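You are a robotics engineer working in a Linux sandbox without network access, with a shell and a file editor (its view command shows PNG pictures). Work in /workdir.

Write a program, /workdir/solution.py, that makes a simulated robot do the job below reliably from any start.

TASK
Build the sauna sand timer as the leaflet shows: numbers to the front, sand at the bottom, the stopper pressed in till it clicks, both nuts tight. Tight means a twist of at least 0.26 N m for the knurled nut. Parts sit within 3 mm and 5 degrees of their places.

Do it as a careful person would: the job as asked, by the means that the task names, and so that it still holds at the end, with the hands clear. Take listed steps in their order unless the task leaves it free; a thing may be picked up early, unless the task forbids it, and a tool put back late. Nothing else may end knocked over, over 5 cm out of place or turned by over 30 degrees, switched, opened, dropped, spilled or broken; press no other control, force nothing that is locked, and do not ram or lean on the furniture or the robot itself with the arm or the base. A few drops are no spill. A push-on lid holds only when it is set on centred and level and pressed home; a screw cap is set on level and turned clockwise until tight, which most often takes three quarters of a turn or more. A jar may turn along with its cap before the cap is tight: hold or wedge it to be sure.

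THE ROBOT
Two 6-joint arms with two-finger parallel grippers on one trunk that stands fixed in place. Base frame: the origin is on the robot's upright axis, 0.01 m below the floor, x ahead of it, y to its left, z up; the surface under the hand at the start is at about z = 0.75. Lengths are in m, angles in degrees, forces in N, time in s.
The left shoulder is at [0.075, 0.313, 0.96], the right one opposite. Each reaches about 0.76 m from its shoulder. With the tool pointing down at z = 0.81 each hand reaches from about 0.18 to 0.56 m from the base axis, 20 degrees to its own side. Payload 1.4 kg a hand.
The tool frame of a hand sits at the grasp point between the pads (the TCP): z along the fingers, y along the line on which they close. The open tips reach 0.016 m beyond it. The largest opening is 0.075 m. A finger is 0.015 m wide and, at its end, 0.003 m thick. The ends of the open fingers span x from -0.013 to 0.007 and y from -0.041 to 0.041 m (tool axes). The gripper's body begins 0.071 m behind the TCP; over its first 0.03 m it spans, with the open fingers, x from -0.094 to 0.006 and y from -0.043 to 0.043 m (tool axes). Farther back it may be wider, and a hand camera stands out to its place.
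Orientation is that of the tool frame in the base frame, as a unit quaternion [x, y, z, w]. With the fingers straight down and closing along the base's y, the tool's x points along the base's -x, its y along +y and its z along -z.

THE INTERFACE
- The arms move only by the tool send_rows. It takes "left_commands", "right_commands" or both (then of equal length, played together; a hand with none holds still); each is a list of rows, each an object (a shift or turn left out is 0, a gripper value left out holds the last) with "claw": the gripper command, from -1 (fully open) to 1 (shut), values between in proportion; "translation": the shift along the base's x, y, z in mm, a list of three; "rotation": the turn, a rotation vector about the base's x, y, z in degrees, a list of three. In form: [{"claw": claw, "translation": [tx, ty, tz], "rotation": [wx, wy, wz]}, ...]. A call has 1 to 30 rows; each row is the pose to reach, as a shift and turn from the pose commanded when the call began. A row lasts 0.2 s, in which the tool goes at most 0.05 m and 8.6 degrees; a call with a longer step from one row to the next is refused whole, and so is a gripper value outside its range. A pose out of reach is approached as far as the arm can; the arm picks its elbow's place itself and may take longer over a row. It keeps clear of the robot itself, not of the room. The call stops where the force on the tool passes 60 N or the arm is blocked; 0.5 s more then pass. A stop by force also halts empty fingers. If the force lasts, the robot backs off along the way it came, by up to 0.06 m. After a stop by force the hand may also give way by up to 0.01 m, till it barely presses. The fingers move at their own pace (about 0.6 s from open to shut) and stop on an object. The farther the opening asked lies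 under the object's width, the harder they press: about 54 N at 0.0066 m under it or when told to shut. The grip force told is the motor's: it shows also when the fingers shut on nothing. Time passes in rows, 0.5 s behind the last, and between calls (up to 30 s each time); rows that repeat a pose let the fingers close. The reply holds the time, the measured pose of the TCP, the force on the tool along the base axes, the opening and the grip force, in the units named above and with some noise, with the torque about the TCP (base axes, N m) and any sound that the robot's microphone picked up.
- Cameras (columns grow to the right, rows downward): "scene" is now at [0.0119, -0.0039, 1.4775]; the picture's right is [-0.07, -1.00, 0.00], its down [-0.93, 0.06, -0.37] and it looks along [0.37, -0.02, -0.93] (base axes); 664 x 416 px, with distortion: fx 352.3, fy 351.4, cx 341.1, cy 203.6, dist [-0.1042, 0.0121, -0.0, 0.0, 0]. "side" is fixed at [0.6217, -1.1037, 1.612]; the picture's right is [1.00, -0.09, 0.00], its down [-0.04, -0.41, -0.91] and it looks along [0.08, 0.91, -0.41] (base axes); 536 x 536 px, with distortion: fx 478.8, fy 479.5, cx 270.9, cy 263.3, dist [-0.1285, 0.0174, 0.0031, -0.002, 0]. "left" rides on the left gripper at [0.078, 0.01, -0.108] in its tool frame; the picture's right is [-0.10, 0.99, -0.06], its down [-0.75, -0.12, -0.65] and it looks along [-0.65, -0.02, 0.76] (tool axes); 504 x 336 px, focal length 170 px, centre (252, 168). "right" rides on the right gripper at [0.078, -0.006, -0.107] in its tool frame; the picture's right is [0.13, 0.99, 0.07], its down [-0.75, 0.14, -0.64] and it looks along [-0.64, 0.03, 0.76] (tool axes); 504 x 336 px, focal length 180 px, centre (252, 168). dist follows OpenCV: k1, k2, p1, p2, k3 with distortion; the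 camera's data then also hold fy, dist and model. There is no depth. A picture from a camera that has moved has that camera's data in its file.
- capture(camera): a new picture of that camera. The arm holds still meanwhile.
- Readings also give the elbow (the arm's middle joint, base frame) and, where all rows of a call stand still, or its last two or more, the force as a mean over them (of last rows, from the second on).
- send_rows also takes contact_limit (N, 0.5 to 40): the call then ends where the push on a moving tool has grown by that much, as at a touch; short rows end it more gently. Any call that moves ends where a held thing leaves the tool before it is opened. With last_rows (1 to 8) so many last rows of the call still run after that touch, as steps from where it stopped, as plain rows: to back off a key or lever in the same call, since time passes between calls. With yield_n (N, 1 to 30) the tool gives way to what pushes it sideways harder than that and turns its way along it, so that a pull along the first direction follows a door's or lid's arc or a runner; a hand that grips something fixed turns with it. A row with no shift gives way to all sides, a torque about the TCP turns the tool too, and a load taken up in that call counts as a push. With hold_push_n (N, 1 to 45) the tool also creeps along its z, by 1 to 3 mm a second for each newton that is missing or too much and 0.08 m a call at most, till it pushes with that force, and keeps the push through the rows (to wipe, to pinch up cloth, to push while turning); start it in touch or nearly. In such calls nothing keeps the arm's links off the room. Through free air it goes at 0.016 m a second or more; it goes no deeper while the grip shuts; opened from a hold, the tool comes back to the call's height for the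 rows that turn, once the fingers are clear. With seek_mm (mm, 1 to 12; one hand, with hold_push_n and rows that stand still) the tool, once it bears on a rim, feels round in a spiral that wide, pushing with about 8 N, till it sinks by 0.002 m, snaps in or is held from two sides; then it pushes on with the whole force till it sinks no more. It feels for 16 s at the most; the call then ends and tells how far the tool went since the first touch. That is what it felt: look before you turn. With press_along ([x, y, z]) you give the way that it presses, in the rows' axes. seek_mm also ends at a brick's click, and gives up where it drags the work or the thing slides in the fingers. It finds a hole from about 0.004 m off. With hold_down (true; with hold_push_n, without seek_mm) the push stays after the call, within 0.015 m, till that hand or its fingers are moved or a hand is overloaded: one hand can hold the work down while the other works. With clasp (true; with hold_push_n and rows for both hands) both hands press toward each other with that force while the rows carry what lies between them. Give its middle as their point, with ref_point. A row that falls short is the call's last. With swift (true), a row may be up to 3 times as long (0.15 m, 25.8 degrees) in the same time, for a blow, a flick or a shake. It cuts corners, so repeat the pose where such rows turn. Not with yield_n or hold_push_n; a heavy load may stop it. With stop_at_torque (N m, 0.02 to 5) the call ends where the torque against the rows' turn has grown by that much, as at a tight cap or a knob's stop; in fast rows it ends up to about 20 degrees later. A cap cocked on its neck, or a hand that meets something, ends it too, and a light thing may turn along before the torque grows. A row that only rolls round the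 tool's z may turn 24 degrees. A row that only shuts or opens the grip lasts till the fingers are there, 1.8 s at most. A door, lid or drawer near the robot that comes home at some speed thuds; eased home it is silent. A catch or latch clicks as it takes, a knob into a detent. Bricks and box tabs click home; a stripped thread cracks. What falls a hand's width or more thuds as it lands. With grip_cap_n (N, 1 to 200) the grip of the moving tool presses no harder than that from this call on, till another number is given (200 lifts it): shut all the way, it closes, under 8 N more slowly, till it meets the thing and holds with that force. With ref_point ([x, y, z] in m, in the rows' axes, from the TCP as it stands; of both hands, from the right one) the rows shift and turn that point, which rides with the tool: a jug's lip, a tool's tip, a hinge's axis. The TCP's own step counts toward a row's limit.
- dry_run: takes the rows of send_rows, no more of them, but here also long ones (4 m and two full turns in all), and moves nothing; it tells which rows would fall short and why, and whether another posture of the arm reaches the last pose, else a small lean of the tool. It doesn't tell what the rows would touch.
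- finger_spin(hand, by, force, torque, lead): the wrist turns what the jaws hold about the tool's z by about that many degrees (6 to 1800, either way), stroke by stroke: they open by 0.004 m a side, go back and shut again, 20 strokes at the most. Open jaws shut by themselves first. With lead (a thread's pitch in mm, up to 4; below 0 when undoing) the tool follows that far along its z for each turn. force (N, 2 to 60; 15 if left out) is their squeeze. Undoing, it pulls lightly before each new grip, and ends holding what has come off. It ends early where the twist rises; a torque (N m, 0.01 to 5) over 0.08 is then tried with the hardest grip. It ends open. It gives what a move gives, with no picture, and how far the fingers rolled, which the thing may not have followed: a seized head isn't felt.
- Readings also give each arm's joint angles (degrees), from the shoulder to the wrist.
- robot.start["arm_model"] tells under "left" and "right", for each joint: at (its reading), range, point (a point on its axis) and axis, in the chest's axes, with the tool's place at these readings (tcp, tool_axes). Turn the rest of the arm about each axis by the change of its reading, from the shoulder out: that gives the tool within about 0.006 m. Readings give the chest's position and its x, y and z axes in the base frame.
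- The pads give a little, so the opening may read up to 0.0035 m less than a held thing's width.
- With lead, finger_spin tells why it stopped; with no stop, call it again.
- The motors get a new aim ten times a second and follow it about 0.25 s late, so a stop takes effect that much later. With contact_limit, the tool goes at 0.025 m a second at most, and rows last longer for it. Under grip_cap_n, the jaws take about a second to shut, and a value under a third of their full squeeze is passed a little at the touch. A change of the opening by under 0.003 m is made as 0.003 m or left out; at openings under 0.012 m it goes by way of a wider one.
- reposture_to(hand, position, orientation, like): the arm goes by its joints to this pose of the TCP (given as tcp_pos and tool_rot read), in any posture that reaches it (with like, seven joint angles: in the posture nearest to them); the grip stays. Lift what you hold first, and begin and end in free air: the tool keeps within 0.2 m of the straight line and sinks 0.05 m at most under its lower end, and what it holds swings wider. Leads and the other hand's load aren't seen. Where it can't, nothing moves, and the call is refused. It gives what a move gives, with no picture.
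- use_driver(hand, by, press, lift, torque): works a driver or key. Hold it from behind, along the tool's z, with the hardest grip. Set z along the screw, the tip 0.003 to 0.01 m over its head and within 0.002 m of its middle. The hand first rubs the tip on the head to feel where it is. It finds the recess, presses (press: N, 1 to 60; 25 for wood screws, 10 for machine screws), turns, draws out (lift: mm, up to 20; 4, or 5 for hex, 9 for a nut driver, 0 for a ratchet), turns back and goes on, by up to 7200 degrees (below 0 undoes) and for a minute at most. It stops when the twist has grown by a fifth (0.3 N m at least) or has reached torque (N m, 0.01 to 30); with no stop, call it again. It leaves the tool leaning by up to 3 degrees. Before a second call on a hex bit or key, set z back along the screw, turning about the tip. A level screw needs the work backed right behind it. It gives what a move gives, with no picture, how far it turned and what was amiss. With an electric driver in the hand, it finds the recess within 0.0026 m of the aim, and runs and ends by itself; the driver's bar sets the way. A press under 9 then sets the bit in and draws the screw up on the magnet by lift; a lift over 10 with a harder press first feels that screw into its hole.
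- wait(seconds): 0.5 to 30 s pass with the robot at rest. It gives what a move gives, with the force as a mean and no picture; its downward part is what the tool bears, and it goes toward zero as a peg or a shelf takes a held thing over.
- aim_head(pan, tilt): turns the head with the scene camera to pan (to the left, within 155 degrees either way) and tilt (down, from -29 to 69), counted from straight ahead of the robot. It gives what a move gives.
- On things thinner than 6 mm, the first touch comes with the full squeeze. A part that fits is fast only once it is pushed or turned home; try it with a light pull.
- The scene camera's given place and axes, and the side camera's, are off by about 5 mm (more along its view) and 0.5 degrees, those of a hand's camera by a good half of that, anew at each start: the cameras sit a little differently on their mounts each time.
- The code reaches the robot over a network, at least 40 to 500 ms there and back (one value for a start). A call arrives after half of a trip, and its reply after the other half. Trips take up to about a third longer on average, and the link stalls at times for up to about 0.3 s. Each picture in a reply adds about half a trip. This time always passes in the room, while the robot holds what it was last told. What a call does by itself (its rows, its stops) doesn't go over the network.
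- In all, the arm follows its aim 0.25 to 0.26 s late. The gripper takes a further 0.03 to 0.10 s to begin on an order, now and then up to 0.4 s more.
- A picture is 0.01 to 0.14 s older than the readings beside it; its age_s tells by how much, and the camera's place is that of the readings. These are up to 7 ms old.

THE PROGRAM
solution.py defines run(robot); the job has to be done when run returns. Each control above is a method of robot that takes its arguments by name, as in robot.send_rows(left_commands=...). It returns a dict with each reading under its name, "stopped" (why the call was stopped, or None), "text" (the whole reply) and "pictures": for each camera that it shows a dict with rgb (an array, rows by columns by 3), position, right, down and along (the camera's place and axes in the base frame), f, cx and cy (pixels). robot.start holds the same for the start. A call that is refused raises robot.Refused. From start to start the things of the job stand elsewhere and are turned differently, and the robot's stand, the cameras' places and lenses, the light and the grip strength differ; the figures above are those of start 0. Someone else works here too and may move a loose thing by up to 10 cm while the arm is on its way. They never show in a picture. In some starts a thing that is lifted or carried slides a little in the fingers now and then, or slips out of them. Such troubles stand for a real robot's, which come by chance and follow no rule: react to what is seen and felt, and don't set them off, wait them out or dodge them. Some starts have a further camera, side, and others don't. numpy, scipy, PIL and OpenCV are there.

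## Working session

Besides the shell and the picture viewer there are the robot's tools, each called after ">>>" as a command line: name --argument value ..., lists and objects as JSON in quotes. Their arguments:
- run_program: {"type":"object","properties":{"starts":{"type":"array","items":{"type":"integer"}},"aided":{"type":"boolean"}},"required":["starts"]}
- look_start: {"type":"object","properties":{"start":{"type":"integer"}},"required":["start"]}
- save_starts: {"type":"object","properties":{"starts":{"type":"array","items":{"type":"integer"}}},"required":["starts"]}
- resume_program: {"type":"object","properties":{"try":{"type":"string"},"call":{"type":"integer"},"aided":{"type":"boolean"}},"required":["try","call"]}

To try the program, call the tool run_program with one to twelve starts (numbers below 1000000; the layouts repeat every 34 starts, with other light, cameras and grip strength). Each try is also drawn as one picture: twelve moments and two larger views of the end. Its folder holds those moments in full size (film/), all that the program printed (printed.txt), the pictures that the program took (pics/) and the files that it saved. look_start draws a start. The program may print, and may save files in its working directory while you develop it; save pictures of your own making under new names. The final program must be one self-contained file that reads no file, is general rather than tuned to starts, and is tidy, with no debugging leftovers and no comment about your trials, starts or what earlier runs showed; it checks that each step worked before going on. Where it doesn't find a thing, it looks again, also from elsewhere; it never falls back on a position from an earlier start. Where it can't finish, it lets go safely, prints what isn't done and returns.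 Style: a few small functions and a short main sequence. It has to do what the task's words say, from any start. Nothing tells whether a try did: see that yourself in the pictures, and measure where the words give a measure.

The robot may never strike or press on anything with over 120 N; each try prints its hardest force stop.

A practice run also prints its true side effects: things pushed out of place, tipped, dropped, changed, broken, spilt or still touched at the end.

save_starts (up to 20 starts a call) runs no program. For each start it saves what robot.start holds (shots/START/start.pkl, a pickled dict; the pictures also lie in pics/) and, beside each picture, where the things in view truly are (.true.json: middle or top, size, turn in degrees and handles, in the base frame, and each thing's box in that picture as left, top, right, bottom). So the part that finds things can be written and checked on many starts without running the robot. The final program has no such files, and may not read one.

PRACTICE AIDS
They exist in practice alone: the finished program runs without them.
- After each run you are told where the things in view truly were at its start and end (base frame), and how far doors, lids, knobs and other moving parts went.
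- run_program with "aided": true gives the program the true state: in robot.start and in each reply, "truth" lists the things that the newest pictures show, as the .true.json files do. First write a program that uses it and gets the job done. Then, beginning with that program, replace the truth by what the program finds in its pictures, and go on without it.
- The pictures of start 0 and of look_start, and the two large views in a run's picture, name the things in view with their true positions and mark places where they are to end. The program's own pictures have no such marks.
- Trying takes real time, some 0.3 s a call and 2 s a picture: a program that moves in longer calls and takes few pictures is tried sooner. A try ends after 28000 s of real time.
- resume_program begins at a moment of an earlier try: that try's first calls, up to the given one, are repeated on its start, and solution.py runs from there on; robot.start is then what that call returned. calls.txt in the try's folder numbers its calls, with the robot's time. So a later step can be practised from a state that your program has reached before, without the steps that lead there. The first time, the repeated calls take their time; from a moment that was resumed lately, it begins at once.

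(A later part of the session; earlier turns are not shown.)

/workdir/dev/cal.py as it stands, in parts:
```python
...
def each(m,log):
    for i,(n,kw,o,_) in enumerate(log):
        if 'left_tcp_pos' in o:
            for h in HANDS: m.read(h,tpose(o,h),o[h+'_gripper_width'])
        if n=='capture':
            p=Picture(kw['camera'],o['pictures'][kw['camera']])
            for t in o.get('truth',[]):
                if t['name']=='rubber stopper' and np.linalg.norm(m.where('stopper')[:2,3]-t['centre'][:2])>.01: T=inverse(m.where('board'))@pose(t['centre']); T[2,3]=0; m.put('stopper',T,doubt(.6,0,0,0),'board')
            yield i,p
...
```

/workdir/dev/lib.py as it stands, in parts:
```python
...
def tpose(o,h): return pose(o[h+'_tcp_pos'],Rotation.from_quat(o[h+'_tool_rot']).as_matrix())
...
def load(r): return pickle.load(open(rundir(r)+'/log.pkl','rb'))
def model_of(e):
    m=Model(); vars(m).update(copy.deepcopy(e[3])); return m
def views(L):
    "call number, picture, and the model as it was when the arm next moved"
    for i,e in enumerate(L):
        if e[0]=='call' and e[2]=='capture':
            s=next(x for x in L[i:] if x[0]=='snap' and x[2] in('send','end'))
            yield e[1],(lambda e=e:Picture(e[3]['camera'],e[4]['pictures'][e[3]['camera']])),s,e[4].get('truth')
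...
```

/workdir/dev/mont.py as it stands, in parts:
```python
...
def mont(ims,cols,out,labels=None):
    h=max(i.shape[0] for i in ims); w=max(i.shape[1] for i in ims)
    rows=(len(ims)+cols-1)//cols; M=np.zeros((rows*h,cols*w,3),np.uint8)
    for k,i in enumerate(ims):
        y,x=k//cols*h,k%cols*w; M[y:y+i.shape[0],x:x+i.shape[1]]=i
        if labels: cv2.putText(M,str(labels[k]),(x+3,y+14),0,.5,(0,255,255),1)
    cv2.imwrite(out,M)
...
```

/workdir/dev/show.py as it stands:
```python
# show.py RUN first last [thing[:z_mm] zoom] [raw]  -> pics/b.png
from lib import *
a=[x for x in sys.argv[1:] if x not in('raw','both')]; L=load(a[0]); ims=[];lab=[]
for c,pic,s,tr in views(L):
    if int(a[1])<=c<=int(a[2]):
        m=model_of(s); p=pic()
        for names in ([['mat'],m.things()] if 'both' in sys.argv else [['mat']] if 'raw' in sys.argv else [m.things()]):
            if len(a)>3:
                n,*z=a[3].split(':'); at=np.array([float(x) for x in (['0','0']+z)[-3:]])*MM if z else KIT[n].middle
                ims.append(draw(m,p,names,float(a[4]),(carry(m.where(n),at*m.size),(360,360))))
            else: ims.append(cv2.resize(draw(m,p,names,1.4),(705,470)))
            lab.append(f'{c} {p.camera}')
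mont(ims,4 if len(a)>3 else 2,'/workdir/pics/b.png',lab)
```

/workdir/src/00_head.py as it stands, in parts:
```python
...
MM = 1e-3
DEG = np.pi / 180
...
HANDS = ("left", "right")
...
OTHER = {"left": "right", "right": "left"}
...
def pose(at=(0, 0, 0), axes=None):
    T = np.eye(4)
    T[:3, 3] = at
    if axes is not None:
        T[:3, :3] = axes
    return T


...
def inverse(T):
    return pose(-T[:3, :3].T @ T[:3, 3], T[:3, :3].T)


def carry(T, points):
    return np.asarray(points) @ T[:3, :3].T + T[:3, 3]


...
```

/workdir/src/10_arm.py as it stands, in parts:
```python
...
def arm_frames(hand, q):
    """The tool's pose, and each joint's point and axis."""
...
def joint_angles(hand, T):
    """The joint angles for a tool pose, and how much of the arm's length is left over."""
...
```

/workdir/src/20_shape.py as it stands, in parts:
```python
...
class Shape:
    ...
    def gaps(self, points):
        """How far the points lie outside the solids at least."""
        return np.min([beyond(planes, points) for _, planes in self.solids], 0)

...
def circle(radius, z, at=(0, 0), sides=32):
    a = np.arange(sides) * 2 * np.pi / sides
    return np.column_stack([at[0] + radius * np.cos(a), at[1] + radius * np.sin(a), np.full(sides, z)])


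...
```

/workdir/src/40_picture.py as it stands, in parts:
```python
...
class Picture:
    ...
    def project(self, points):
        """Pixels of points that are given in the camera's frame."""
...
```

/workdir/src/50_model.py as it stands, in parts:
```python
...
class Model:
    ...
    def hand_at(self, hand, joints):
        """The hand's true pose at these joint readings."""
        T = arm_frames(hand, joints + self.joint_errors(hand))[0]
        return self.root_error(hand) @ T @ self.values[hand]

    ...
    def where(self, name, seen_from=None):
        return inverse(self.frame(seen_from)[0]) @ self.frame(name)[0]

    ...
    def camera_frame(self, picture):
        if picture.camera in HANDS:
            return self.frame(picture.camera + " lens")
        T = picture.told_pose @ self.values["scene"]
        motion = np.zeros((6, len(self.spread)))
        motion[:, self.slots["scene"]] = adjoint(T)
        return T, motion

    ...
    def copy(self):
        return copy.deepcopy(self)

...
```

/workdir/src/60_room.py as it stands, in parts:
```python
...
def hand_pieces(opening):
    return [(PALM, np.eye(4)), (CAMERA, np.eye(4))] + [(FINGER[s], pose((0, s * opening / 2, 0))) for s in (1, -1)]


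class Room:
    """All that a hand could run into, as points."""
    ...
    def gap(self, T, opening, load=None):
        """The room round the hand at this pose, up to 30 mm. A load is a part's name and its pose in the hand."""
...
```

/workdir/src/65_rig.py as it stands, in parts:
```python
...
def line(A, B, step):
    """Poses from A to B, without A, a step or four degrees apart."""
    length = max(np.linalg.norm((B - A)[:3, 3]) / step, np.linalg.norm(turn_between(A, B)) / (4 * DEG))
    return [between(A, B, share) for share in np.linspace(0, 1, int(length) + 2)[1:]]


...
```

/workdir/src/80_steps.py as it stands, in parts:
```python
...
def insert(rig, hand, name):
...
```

View /workdir/runs/018_start28/film.png

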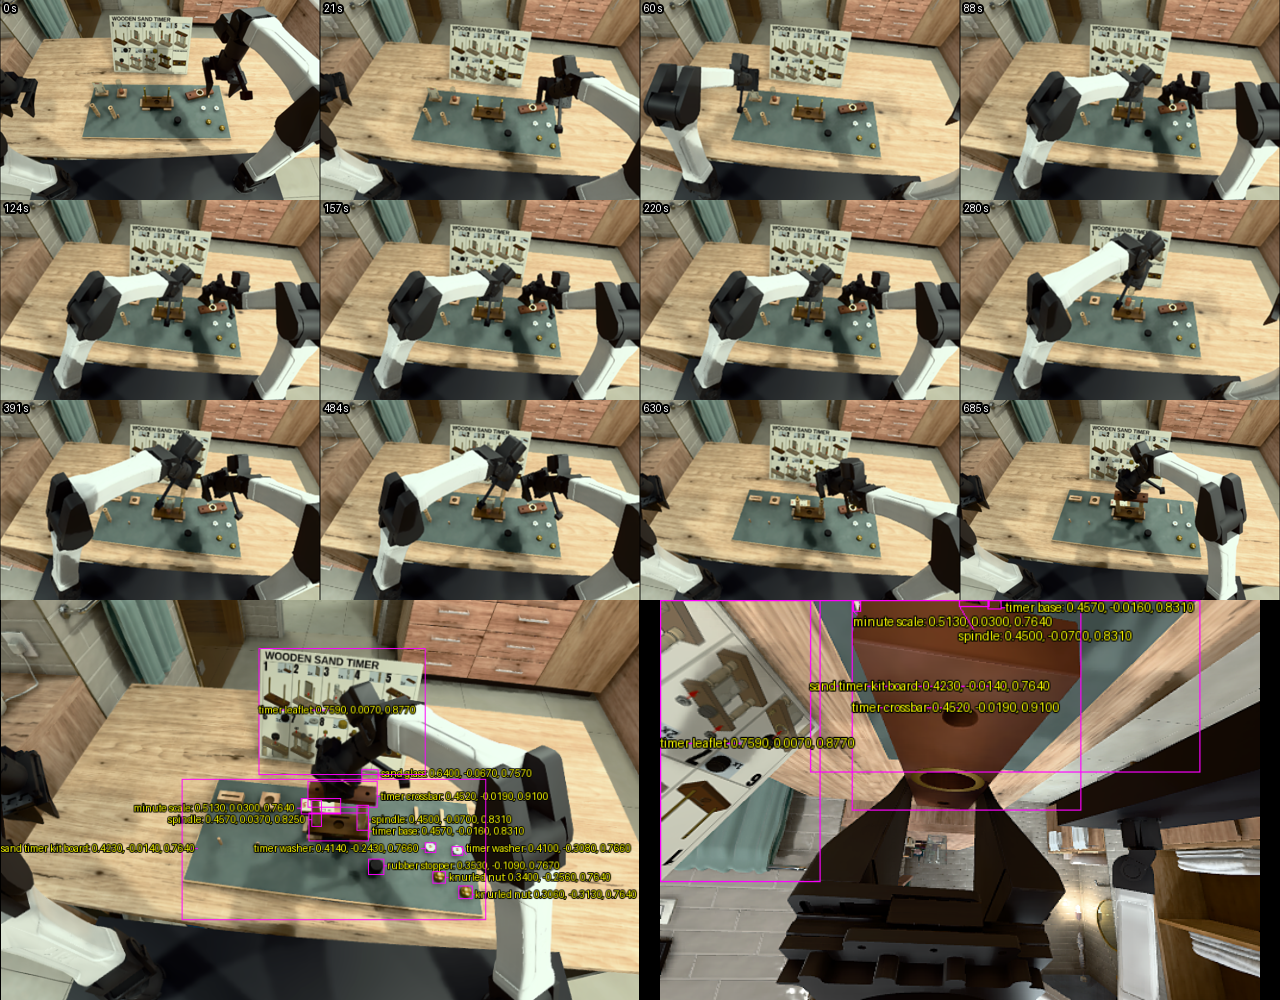

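```bash
cd /workdir; for s in 28 29; do echo == $s; grep -v -e locate -e confirm -e sight -e settle -e 'lower' -e ' off ' -e watch -e take -e held -e '^ ' runs/018_start$s/log.txt | cut -c1-170 ; done
```

```text
== 28
[0] > survey
[4] > calibrate right
[10] > calibrate left
[16] > mount scale
[31] width 47.69 47.0 32.0
[34] > insert left scale
[65] STUCK 11.44 (0.4 2.4 12.0) (0.6 -0.5 0.2) (-0.1 0.9 0.3)
[92] STUCK 11.44 (1.3 2.6 11.7) (1.0 -0.3 0.0) (1.1 0.0 0.0)
[110] STUCK 11.44 (3.2 1.3 12.5) (0.7 -0.4 -0.1) (-1.4 -0.6 0.5)
[138] seen (0.4 -0.0 8.6) (0.0 -0.3 -0.2) (-0.7 0.3 0.3)
[146] placed (0.2 21.1 6.5) base (0.3 31.4 0.0)
[146] > mount glass
[163] width 24.79 24.0 16.4
[166] > insert left glass
[201] seen (-0.0 0.3 7.5) (-0.5 0.2 -0.1) (0.4 0.1 0.6)
[208] placed (0.4 -2.2 8.0) base (-0.2 31.5 0.0)
[208] > mount spindle 1
[224] width 20.02 19.0 20.6
[227] > insert left spindle 1
[247] STUCK 120.6 (2.3 2.3 121.4) (0.6 -0.6 0.2) (1.1 -1.2 1.4)
[260] STUCK 120.6 (0.6 0.3 120.0) (0.4 -0.4 0.2) (1.2 -0.1 1.4)
[287] STUCK 120.6 (1.7 -0.3 121.1) (0.4 -0.7 -0.1) (1.6 -2.3 3.3)
[310] seen (-0.4 0.4 114.8) (-0.0 -0.1 0.2) (0.6 -0.4 0.9)
[321] placed (55.5 -3.2 19.9) base (0.4 31.8 0.0)
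[321] > mount spindle 2
[336] width 20.04 18.5 21.1
[339] > insert left spindle 2
[365] seen (-0.4 -0.5 116.7) (-0.1 0.1 -0.2) (1.1 -0.1 0.8)
[377] placed (-55.7 -3.3 20.2) base (0.4 31.6 0.0)
[377] > mount crossbar
[400] width 42.0 41.5 32.1
[403] > insert right crossbar
[406] ! insert right crossbar the left hand has no clear way
[406] ! mount crossbar the left hand has no clear way
[406] Traceback (most recent call last):
<run_path>.Trouble: the left hand has no clear way

[406] cpu 30
== 29
[0] > survey
[4] > calibrate right
[10] > calibrate left
[16] > mount scale
[31] width 46.74 45.8 31.9
[34] > insert left scale
[73] STUCK 11.19 (-0.4 -0.0 9.5) (-0.3 -0.0 -0.4) (0.5 -0.8 0.4)
[86] STUCK 11.19 (0.3 2.7 11.6) (0.5 -0.5 -0.1) (1.3 0.1 1.6)
[113] seen (0.4 0.3 6.8) (-0.1 0.4 -0.2) (0.5 0.1 0.1)
[120] placed (0.5 21.0 8.4) base (0.6 30.8 0.0)
[120] > mount glass
[135] width 24.22 23.4 16.5
[138] > insert left glass
[171] STUCK 11.18 (0.9 0.9 11.0) (0.1 -0.1 -0.0) (0.7 -0.3 -0.6)
[186] STUCK 11.18 (1.0 2.1 13.7) (0.4 0.2 -0.0) (-0.3 1.1 0.4)
[208] seen (-0.4 -0.2 8.4) (0.1 0.4 0.0) (-1.0 0.7 -0.5)
[216] placed (0.0 -2.0 7.7) base (0.6 30.9 0.0)
[216] > mount spindle 1
[230] width 19.54 17.8 27.1
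[233] > insert left spindle 1
[265] seen (-0.2 -0.3 112.5) (-0.1 0.3 0.1) (1.2 -0.5 -0.4)
[272] placed (56.0 -3.5 20.1) base (0.5 31.4 0.0)
[272] > mount spindle 2
[288] width 19.57 18.5 27.3
[291] > insert left spindle 2
[317] STUCK 117.82 (1.7 1.7 118.8) (0.6 -0.4 -0.2) (0.6 -0.6 0.5)
[330] STUCK 117.82 (2.7 4.1 118.5) (1.2 -0.8 -0.2) (0.0 0.0 3.3)
[344] seen (-0.5 -0.8 113.5) (-0.4 0.1 -0.0) (-0.1 -0.2 1.6)
[355] placed (-56.0 -2.4 20.4) base (0.5 31.3 0.0)
[355] > mount crossbar
[381] width 41.01 40.3 37.2
[384] > insert right crossbar
[389] TEXT ['left hand out of reach, approached as far as the arm can: row 7 (row 7: the arm would meet the other arm; short by 0.022 m and 2.0 degrees)']
[389] ! insert right crossbar the left hand fell short
[389] ! mount crossbar the left hand fell short
[389] Traceback (most recent call last):
<run_path>.Trouble: the left hand fell short

[389] cpu 31
```

```bash
cd /workdir/dev; export OMP_NUM_THREADS=1 OPENBLAS_NUM_THREADS=1; python show.py 28 370 406 raw; sed -n '/mount crossbar/,$p' ../runs/018_start28/log.txt | grep -v '^ ' | cut -c1-120 | head -50
```

```text
[377] > mount crossbar
[377] > take crossbar
[383] > confirm crossbar
[383] sight crossbar 0.85 0.84
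[383] < confirm crossbar True
[383]    settle (-3.4 -6.0 -30.1) (-1.0 0.6 -0.1) 7.07
[384]    settle (-2.1 -4.3 -14.6) (-0.8 0.4 0.1) 8.03
[385]    settle (0.8 -0.9 -4.7) (-0.7 0.2 0.2) 6.38
[386]    settle (2.6 1.2 0.6) (0.1 -0.4 0.1) 3.82
[386] off (-2.6 -1.2 -0.6)
[388] > confirm crossbar
[388] sight crossbar 0.87 0.87
[388] < confirm crossbar True
[388]    settle (3.1 0.9 -6.6) (0.1 -0.5 0.3) 3.82
[389]    settle (3.8 1.6 -2.3) (0.5 -0.7 0.3) 3.15
[390]    settle (-1.1 0.0 -1.4) (0.2 0.2 0.0) 3.76
[391]    settle (-1.9 0.1 -1.4) (0.2 0.4 0.0) 4.86
[392]    settle (-2.6 -0.9 -0.7) (0.1 0.7 -0.1) 5.27
[393]    settle (-1.4 0.1 0.6) (0.2 0.5 0.1) 3.86
[394]    settle (-1.2 0.2 0.7) (0.2 0.5 0.1) 3.74
[395]    settle (1.3 1.6 0.8) (0.3 -0.2 0.2) 3.62
[396]    settle (1.6 1.4 0.6) (0.4 -0.3 0.2) 3.79
[397]    settle (1.1 0.6 0.8) (0.3 -0.2 -0.2) 3.57
[398]    settle (1.2 0.6 0.9) (0.3 -0.2 -0.2) 3.47
[399]    settle (0.1 -0.0 0.8) (0.4 -0.1 -0.2) 3.46
[399] off (-0.1 0.0 -0.9)
[400] width 42.0 41.5 32.1
[403] > confirm crossbar
[403] sight crossbar 0.86 0.86
[403] < confirm crossbar True
[403] > insert right crossbar
[406] > watch left
[406] ! watch left the left hand has no clear way
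[406] ! insert right crossbar the left hand has no clear way
[406] ! mount crossbar the left hand has no clear way
[406] Traceback (most recent call last):
<run_path>.Trouble: the left hand has no clear way

[406] cpu 30
```

View /workdir/pics/b.png

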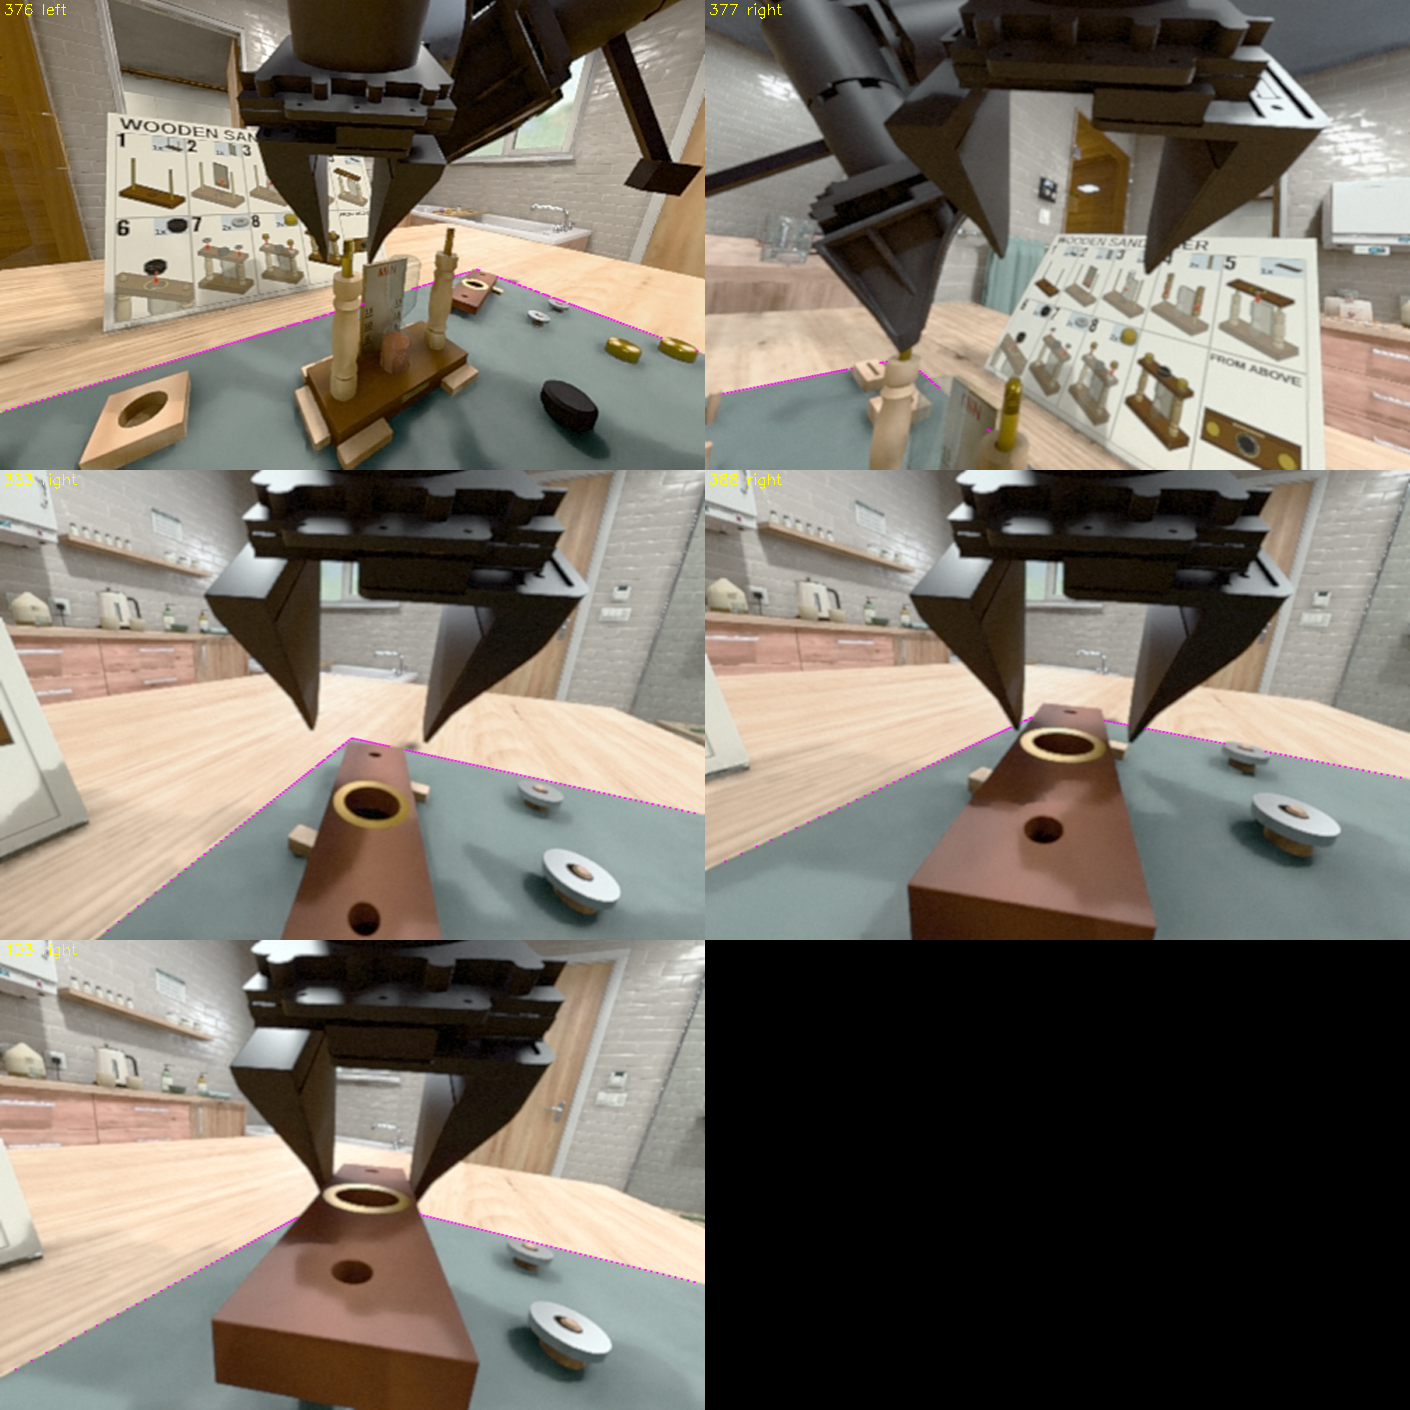

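```bash
cd /workdir/dev; export OMP_NUM_THREADS=1 OPENBLAS_NUM_THREADS=1; cat > gaps.py <<'E'
# gaps.py RUN first last : room along the commanded rows
from lib import *
L=load(sys.argv[1]); snap=None
for e in L:
    if e[0]=='snap' and e[2]=='send': snap=e; aim=dict(e[4]['aim'])
    if e[0]=='call' and e[2]=='send_rows' and int(sys.argv[2])<=e[1]<=int(sys.argv[3]):
        h='left' if 'left_commands' in e[3] else 'right'; m=model_of(snap); room=Room(m,h); s=aim[h]; out=[]
        B=inverse(m.where('board'))
        for r in e[3][h+'_commands']:
            A=pose(s[:3,3]+np.array(r['translation'])*MM,Rotation.from_rotvec(np.array(r['rotation'])*DEG).as_matrix()@s[:3,:3])
            T=m.hand_at(h,joint_angles(h,A)[0]); out.append((room.gap(T,m.opening[h])*1000,carry(B@T,(0,0,0))*1000,carry(B@T,(.088,0,-.115))*1000))
        aim[h]=A; i=np.argmin([o[0] for o in out])
        print(e[1],e[4]['clock'],h,[int(o[0]) for o in out],'tcp',out[i][1].round(),'cam',out[i][2].round(),'end',out[-1][1].round(),out[-1][2].round(),e[4][h+'_joint angles'])
E
python gaps.py 28 378 386; python gaps.py 29 356 364; ls ../runs/018_start28/film
cat > /tmp/c.py <<'E'
import sys; sys.path.insert(0,'/workdir/dev')
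from lib import *
L=load('28'); ims=[]
for c,pic,s,tr in views(L):
    if c in(376,377,39,145):
        m=model_of(s); p=pic(); h=OTHER[p.camera]; im=cv2.resize((255*(p.rgb[...,::-1]/255)**.5).astype(np.uint8),None,fx=1.5,fy=1.5)
        for sh,at in hand_pieces(m.opening[h]):
          for cs,_ in sh.solids:
            P=carry(inverse(m.camera_frame(p)[0])@m.where(h)@at,cs)
            if P[:,2].min()>.01: cv2.polylines(im,[cv2.convexHull((p.project(P)*1.5).astype(np.int32))],True,(0,255,255),1)
        ims.append(im[::-1,::-1].copy())
mont(ims,2,'/workdir/pics/b.png',['']*4)
E
python /tmp/c.py
```

```text
378 629.6 left [17, 30, 30, 30, 30, 30, 30, 30, 30, 30, 30, 30, 30, 30, 30, 30, 30] tcp [-92.  34. 147.] cam [-152.  -91.  190.] end [-533. -147.  246.] [-468. -251.  324.] [-43.3, 6.5, 0.0, 94.8, 62.6, 85.0, -12.4]
379 631.1 right [30] tcp [ 64.  52. 199.] cam [145. -66. 181.] end [ 64.  52. 199.] [145. -66. 181.] [28.4, 8.5, 0.0, 119.6, -8.1, 88.4, -4.1]
380 636.2 right [30, 30, 30, 30, 30, 30, 30, 30, 30, 30, 30, 30, 30, 30, 30, 30, 30, 30, 30, 30] tcp [ 67.  56. 197.] cam [141. -68. 184.] end [222.  92. 166.] [ 94.  36. 204.] [17.4, 37.6, 0.0, 68.9, 69.4, 128.3, 82.0]
381 638.1 right [30, 30, 18, 11, 7] tcp [238.  92.  56.] cam [103.  50.  87.] end [238.  92.  56.] [103.  50.  87.] [16.5, 46.3, 0.0, 79.3, 54.5, 131.7, 89.3]
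384 642.8 right [7, 7, 7, 6, 6, 6] tcp [239.  90.  39.] cam [103.  49.  70.] end [239.  90.  39.] [103.  49.  70.] [16.4, 47.8, 0.0, 80.5, 52.2, 131.8, 89.5]
385 644.7 right [5, 4, 4, 4] tcp [242.  89.  31.] cam [106.  48.  61.] end [242.  89.  31.] [106.  48.  61.] [16.1, 48.3, 0.0, 82.3, 50.2, 131.9, 89.3]
386 646.5 right [4, 4, 4] tcp [242.  89.  28.] cam [106.  48.  57.] end [242.  89.  28.] [106.  48.  57.] [16.2, 49.2, 0.0, 82.3, 50.1, 132.5, 89.4]
356 417.8 left [14, 30, 30, 30, 30, 30, 30, 30, 30, 30, 30, 30, 30, 30, 30, 30, 30, 30] tcp [-88.  30. 145.] cam [-150.  -95.  182.] end [-499. -179.  251.] [-434. -282.  329.] [-43.6, 5.9, 0.0, 95.5, 58.2, 85.4, -15.5]
357 418.8 right [30] tcp [ 41.  88. 163.] cam [150.  -4. 187.] end [ 41.  88. 163.] [150.  -4. 187.] [28.1, 37.5, 0.0, 76.9, 22.9, 78.5, -13.6]
358 423.4 right [30, 30, 28, 27, 25, 24, 23, 22, 19, 20, 23, 25, 28, 30, 30, 30, 29, 26, 18, 8] tcp [222. 105.  58.] cam [111.  14.  80.] end [222. 105.  58.] [111.  14.  80.] [21.4, 48.8, 0.0, 77.7, 36.3, 132.6, 67.5]
359 424.2 right [7] tcp [238. 107.  56.] cam [117.  28.  67.] end [238. 107.  56.] [117.  28.  67.] [20.8, 49.9, 0.0, 77.7, 37.6, 137.4, 74.1]
362 427.4 right [5, 6, 6, 5, 5, 5] tcp [239. 104.  38.] cam [118.  26.  50.] end [239. 104.  38.] [118.  26.  50.] [20.5, 51.8, 0.0, 79.3, 35.7, 138.1, 75.1]
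363 428.6 right [5, 5, 5] tcp [239. 105.  33.] cam [118.  27.  45.] end [239. 105.  32.] [118.  27.  44.] [20.6, 52.4, 0.0, 79.3, 35.5, 138.1, 75.1]
364 429.8 right [5, 5, 5] tcp [239. 105.  28.] cam [118.  27.  40.] end [239. 105.  28.] [118.  27.  40.] [20.6, 52.9, 0.0, 79.3, 35.0, 138.1, 75.1]
00_0s.png
01_21s.png
02_60s.png
03_88s.png
04_124s.png
05_157s.png
06_220s.png
07_280s.png
08_391s.png
09_484s.png
10_630s.png
11_685s.png
```

View /workdir/pics/b.png

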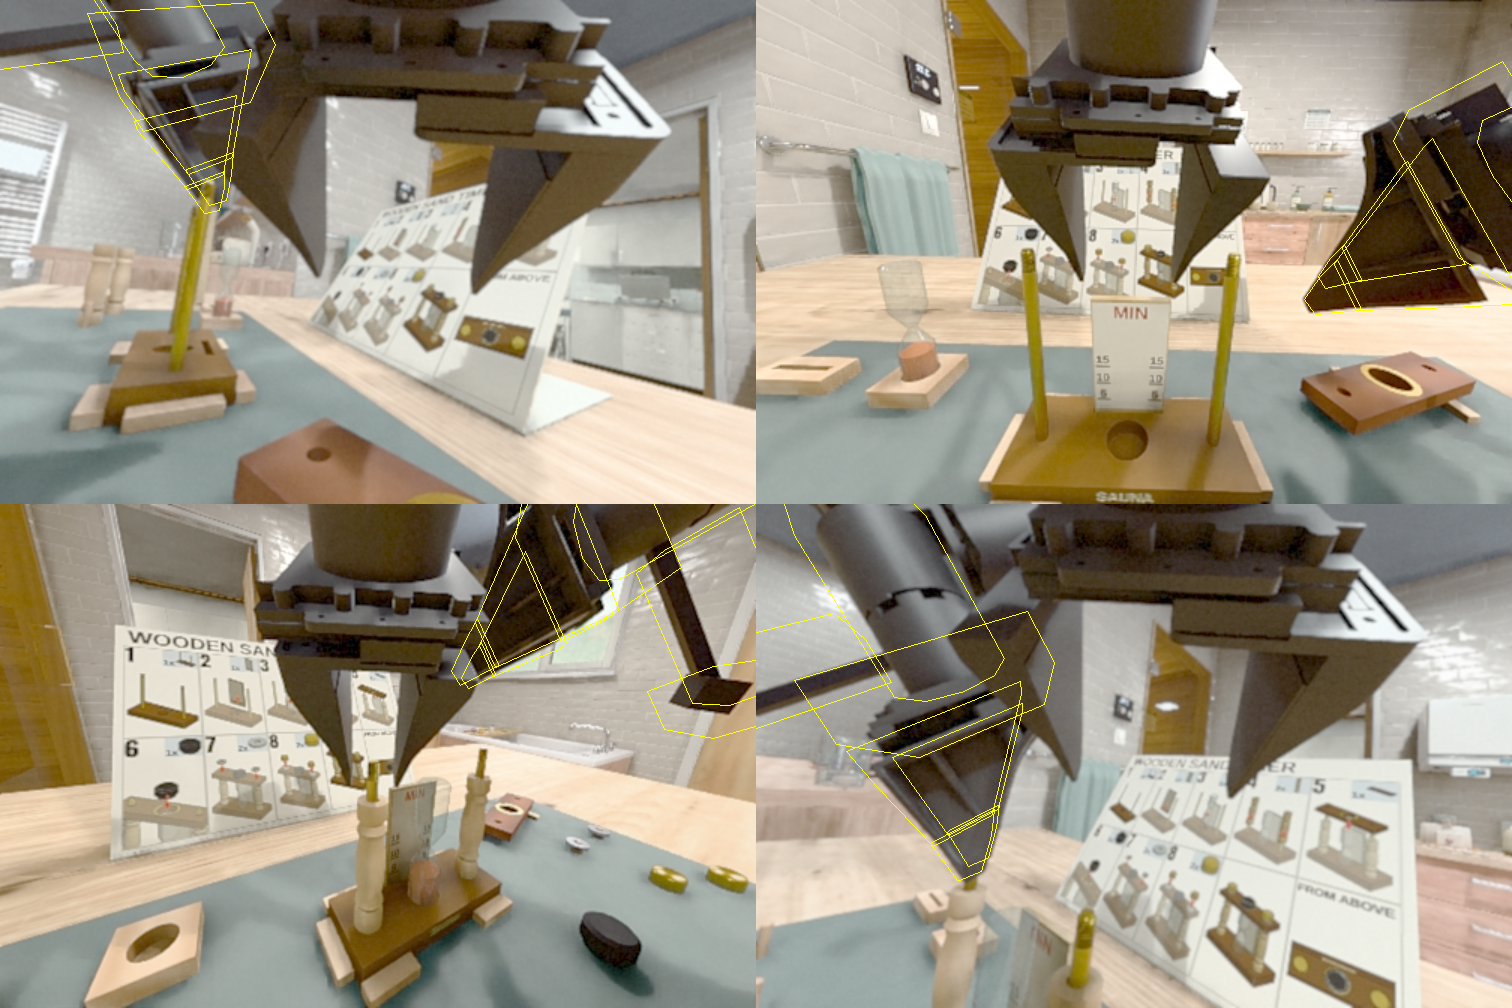

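```bash
cd /workdir/dev; export OMP_NUM_THREADS=1 OPENBLAS_NUM_THREADS=1; cat > /tmp/c.py <<'E'
import sys; sys.path.insert(0,'/workdir/dev')
from lib import *
im=np.full((560,1500,3),255,np.uint8)
for k,r in enumerate(('28','29')):
    L=load(r); X=[];Y=[]; h='left'
    for c,pic,s,tr in views(L):
        e=next(x for x in L if x[0]=='call' and x[1]==c)
        if e[3]['camera']!=h or c<30: continue
        m=model_of(s); X.append((joint_angles(h,s[4]['aim'][h])[0]-m.joints[h])/DEG); Y.append(m.values[h+' play']/DEG)
    X=np.array(X);Y=np.array(Y)
    for j in range(6):
        cx,cy=125+250*j,140+280*k; cv2.line(im,(cx-110,cy),(cx+110,cy),0); cv2.line(im,(cx,cy-120),(cx,cy+120),0)
        for x,y in zip(X[:,j],Y[:,j]): cv2.circle(im,(int(cx+x*(200 if j==0 else 70)),int(cy-y*400)),2,(200,0,0),-1)
    d=[]; last=None
    for e in L:
        if e[0]=='call' and 'left_tcp_pos' in e[4]:
            if e[2]=='wait' and 'left_commands' in last[3]: d.append(np.linalg.norm(np.subtract(e[4]['left_tcp_pos'],last[4]['left_tcp_pos']))*1000)
            last=e
    print(np.round(d,1), Y.std(0))
cv2.imwrite('/workdir/pics/a.png',im)
E
python /tmp/c.py
```

```text
[2.4 0.1 0.4 0.5 0.1 0.1 0.1 0.1 0.  0.2 0.  0.6 0.5 0.  1.2 0.  0.  0.  0.4 0.  0.1 0.  0.  0.9 0.6 0.  0.1 0.  0.  0.2 0.1 0.  0.1 0.  0.1 0. ] [0.1067 0.0488 0.0515 0.0619 0.0736 0.0747]
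[0.2 0.1 0.  0.1 0.1 0.  0.1 0.3 0.1 0.1 0.  0.  0.1 0.  0.  0.  0.  0.2 0.  0.5 0.  0.  0.1 0.  0.  0.6 0.2 0.  0.  0.1 0.  0.1 0.2 0.  0.  0.2] [0.0982 0.0663 0.0532 0.0729 0.0819 0.0825]
```

View /workdir/pics/a.png

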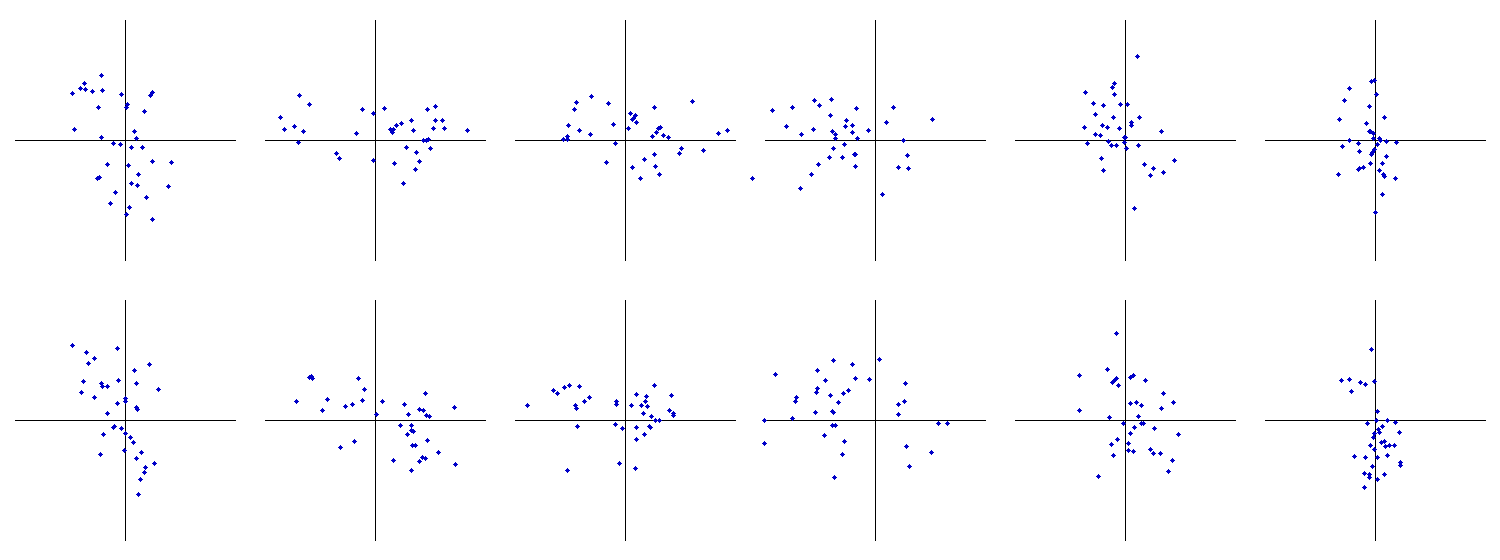

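```bash
cd /workdir/dev; export OMP_NUM_THREADS=1 OPENBLAS_NUM_THREADS=1; cat > /tmp/c.py <<'E'
import sys; sys.path.insert(0,'/workdir/dev')
from lib import *
for k,r in enumerate(('28','29')):
    L=load(r); h='left'; V={c:model_of(s) for c,pic,s,tr in views(L)}
    for b in (.03,.06,.1,.15,.2,.3):
        X=[];Y=[]; p=np.zeros(6); q0=None
        for e in L:
            if e[0]!='call': continue
            if 'left_tcp_pos' in e[4]:
                q=joint_angles(h,tpose(e[4],h))[0]/DEG; p=np.clip(p-(q-(q if q0 is None else q0)),-b,b); q0=q
            if e[2]=='capture' and e[3]['camera']==h and e[1]>30: X.append(p); Y.append(V[e[1]].values[h+' play']/DEG)
        X=np.array(X);Y=np.array(Y)
        print(r,b,[(round(np.corrcoef(X[:,j],Y[:,j])[0,1],2).item(),round(np.polyfit(X[:,j],Y[:,j],1)[0],2).item()) for j in (0,4,5)])
        if b==.1: print(np.round(X[:,0]*100).astype(int)); print(np.round(Y[:,0]*100).astype(int))
E
python /tmp/c.py
```

```text
28 0.03 [(0.48, 1.89), (0.43, 1.19), (0.23, 0.67)]
28 0.06 [(0.62, 1.35), (0.54, 0.77), (0.43, 0.7)]
28 0.1 [(0.78, 1.15), (0.6, 0.55), (0.57, 0.6)]
[  1  -9  10  -6  -9   2  10   7   8  10  10   9  -2 -10  -4  10   1   5  10   9   1 -10 -10   6   0   3  -1   5  -7  -1   3   8   2  -5 -10 -10  -8  10]
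[  9  -6  12  -2  -6  -5   2  14  12  12  11   7   1 -13 -12  13  -1  -1  16  13   8 -16 -19 -11  -9  -6 -10   3  -9 -11  -2  11  12   8 -14 -20 -17   0]
28 0.15 [(0.88, 0.94), (0.59, 0.37), (0.63, 0.45)]
28 0.2 [(0.91, 0.73), (0.57, 0.27), (0.66, 0.35)]
28 0.3 [(0.9, 0.45), (0.55, 0.18), (0.61, 0.2)]
29 0.03 [(0.23, 0.95), (0.44, 1.36), (0.5, 1.45)]
29 0.06 [(0.42, 0.99), (0.52, 0.87), (0.6, 1.0)]
29 0.1 [(0.62, 0.89), (0.57, 0.62), (0.66, 0.75)]
[ -4  -2   5  -6  -9  -9  -8  -4   2  10  10   9 -10   7   4   8  -2   9  -3   6  10   7  10 -10   3   7   8   6   6   9  -9  -3   4   4   9   2   1  -9]
[  3   3   8  -2  -6 -11 -13  -8  -4   6   7   5   9  19  15  14   9  17  10   8  10   4   8 -15 -10  -8  -3  18  12  14 -19 -12  -2  -4   5   2  -2  -9]
29 0.15 [(0.77, 0.73), (0.65, 0.49), (0.69, 0.52)]
29 0.2 [(0.82, 0.59), (0.69, 0.38), (0.68, 0.37)]
29 0.3 [(0.79, 0.36), (0.72, 0.26), (0.66, 0.22)]
```

```bash
cd /workdir/dev; export OMP_NUM_THREADS=1 OPENBLAS_NUM_THREADS=1; python gaps.py 29 385 389; cat > /tmp/c.py <<'E'
import sys; sys.path.insert(0,'/workdir/dev')
from lib import *
def skel(m,h):
    T,p,a=arm_frames(h,m.joints[h]); k=[p[2],p[3],p[4],carry(T,(-.044,0,-.085)),T[:3,3]]
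    return np.vstack([np.linspace(a,b,10,endpoint=False) for a,b in zip(k,k[1:])]+[np.linspace(carry(T,(-.044,0,-.13)),carry(T,(.085,0,-.11)),10)])
for r in('28','29'):
  L=load(r); best=[]
  for e in L:
    if e[0]=='snap' and e[1]>20 and e[2] in('end','pic'):
        m=model_of(e); D=np.linalg.norm(skel(m,'left')[:,None]-skel(m,'right'),axis=2); best.append((round(D.min()*1000),e[1],[int(x) for x in np.unravel_index(D.argmin(),D.shape)]))
  print(sorted(best)[:30:3],best[-1])
  B=inverse(m.where('board'))
  for h in HANDS: print(h,(carry(B,skel(m,h)[[0,10,20,30,39,49]])*1000).round().tolist())
E
python /tmp/c.py
```

```text
385 455.3 right [8, 9, 14, 25, 30, 30, 30, 30, 30, 30, 30, 30, 30, 30, 30, 30, 30, 30, 30, 30] tcp [237. 110.  68.] cam [116.  31.  80.] end [139.  65. 197.] [123. -52. 281.] [24.1, 54.3, 0.0, 32.6, 79.4, 105.4, 28.4]
386 459.9 right [30, 30, 30, 30, 30, 30, 30, 30, 30, 30, 30, 30, 30, 30, 30, 30, 30, 30, 30, 30] tcp [133.  62. 198.] cam [127. -54. 283.] end [  8.  16. 228.] [147.   3. 265.] [29.9, 53.2, 0.0, 31.4, 74.2, 57.7, -38.0]
387 462.1 right [30, 30, 30, 30, 30, 30, 30, 30] tcp [  1.  14. 231.] cam [142.   8. 263.] end [-18.  28. 171.] [127.  28. 181.] [30.7, 43.6, 0.0, 67.3, 37.3, 53.0, -44.7]
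388 467.4 left [30, 30, 30, 30, 30, 30, 30, 30, 30, 30, 30, 30, 30, 30, 30, 30, 30, 30, 30, 30] tcp [-505. -171.  263.] cam [-439. -274.  341.] end [-200.   42.  367.] [-201. -102.  385.] [13.7, 15.2, 0.0, 65.1, 54.0, 100.2, 0.2]
389 469.3 left [30, 30, 30, 30, 30, 30, 30, 30, 30, 26, 23, 26, 30, 30, 28] tcp [107. -46. 314.] cam [  45. -176.  296.] end [ 97. -54. 204.] [  36. -183.  186.] [42.4, 15.1, 0.0, 70.9, 39.6, 108.0, 7.9]
[(123, 363, [39, 39]), (124, 349, [39, 39]), (129, 375, [33, 39]), (131, 250, [39, 33]), (131, 308, [39, 35]), (132, 265, [39, 33]), (132, 300, [39, 34]), (132, 320, [37, 39]), (135, 342, [39, 37]), (138, 231, [39, 32])] (525, 406, [0, 7])
left [[-329.0, -344.0, 468.0], [-509.0, -167.0, 479.0], [-524.0, -153.0, 408.0], [-535.0, -132.0, 330.0], [-525.0, -144.0, 245.0], [-465.0, -242.0, 317.0]]
right [[205.0, -206.0, 416.0], [66.0, 3.0, 391.0], [49.0, 27.0, 323.0], [0.0, 27.0, 258.0], [-15.0, 28.0, 173.0], [118.0, 30.0, 200.0]]
[(70, 389, [39, 12]), (108, 353, [39, 39]), (109, 316, [39, 34]), (110, 320, [39, 33]), (110, 334, [39, 33]), (118, 294, [39, 32]), (157, 271, [39, 38]), (159, 84, [39, 36]), (159, 264, [39, 36]), (161, 169, [39, 34])] (70, 389, [39, 12])
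left [[-202.0, -340.0, 465.0], [-48.0, -155.0, 542.0], [-10.0, -109.0, 498.0], [11.0, -44.0, 454.0], [21.0, -4.0, 378.0], [-27.0, -129.0, 360.0]]
right [[229.0, -211.0, 401.0], [91.0, -2.0, 369.0], [70.0, 30.0, 306.0], [11.0, 32.0, 251.0], [-18.0, 33.0, 170.0], [117.0, 30.0, 174.0]]
```

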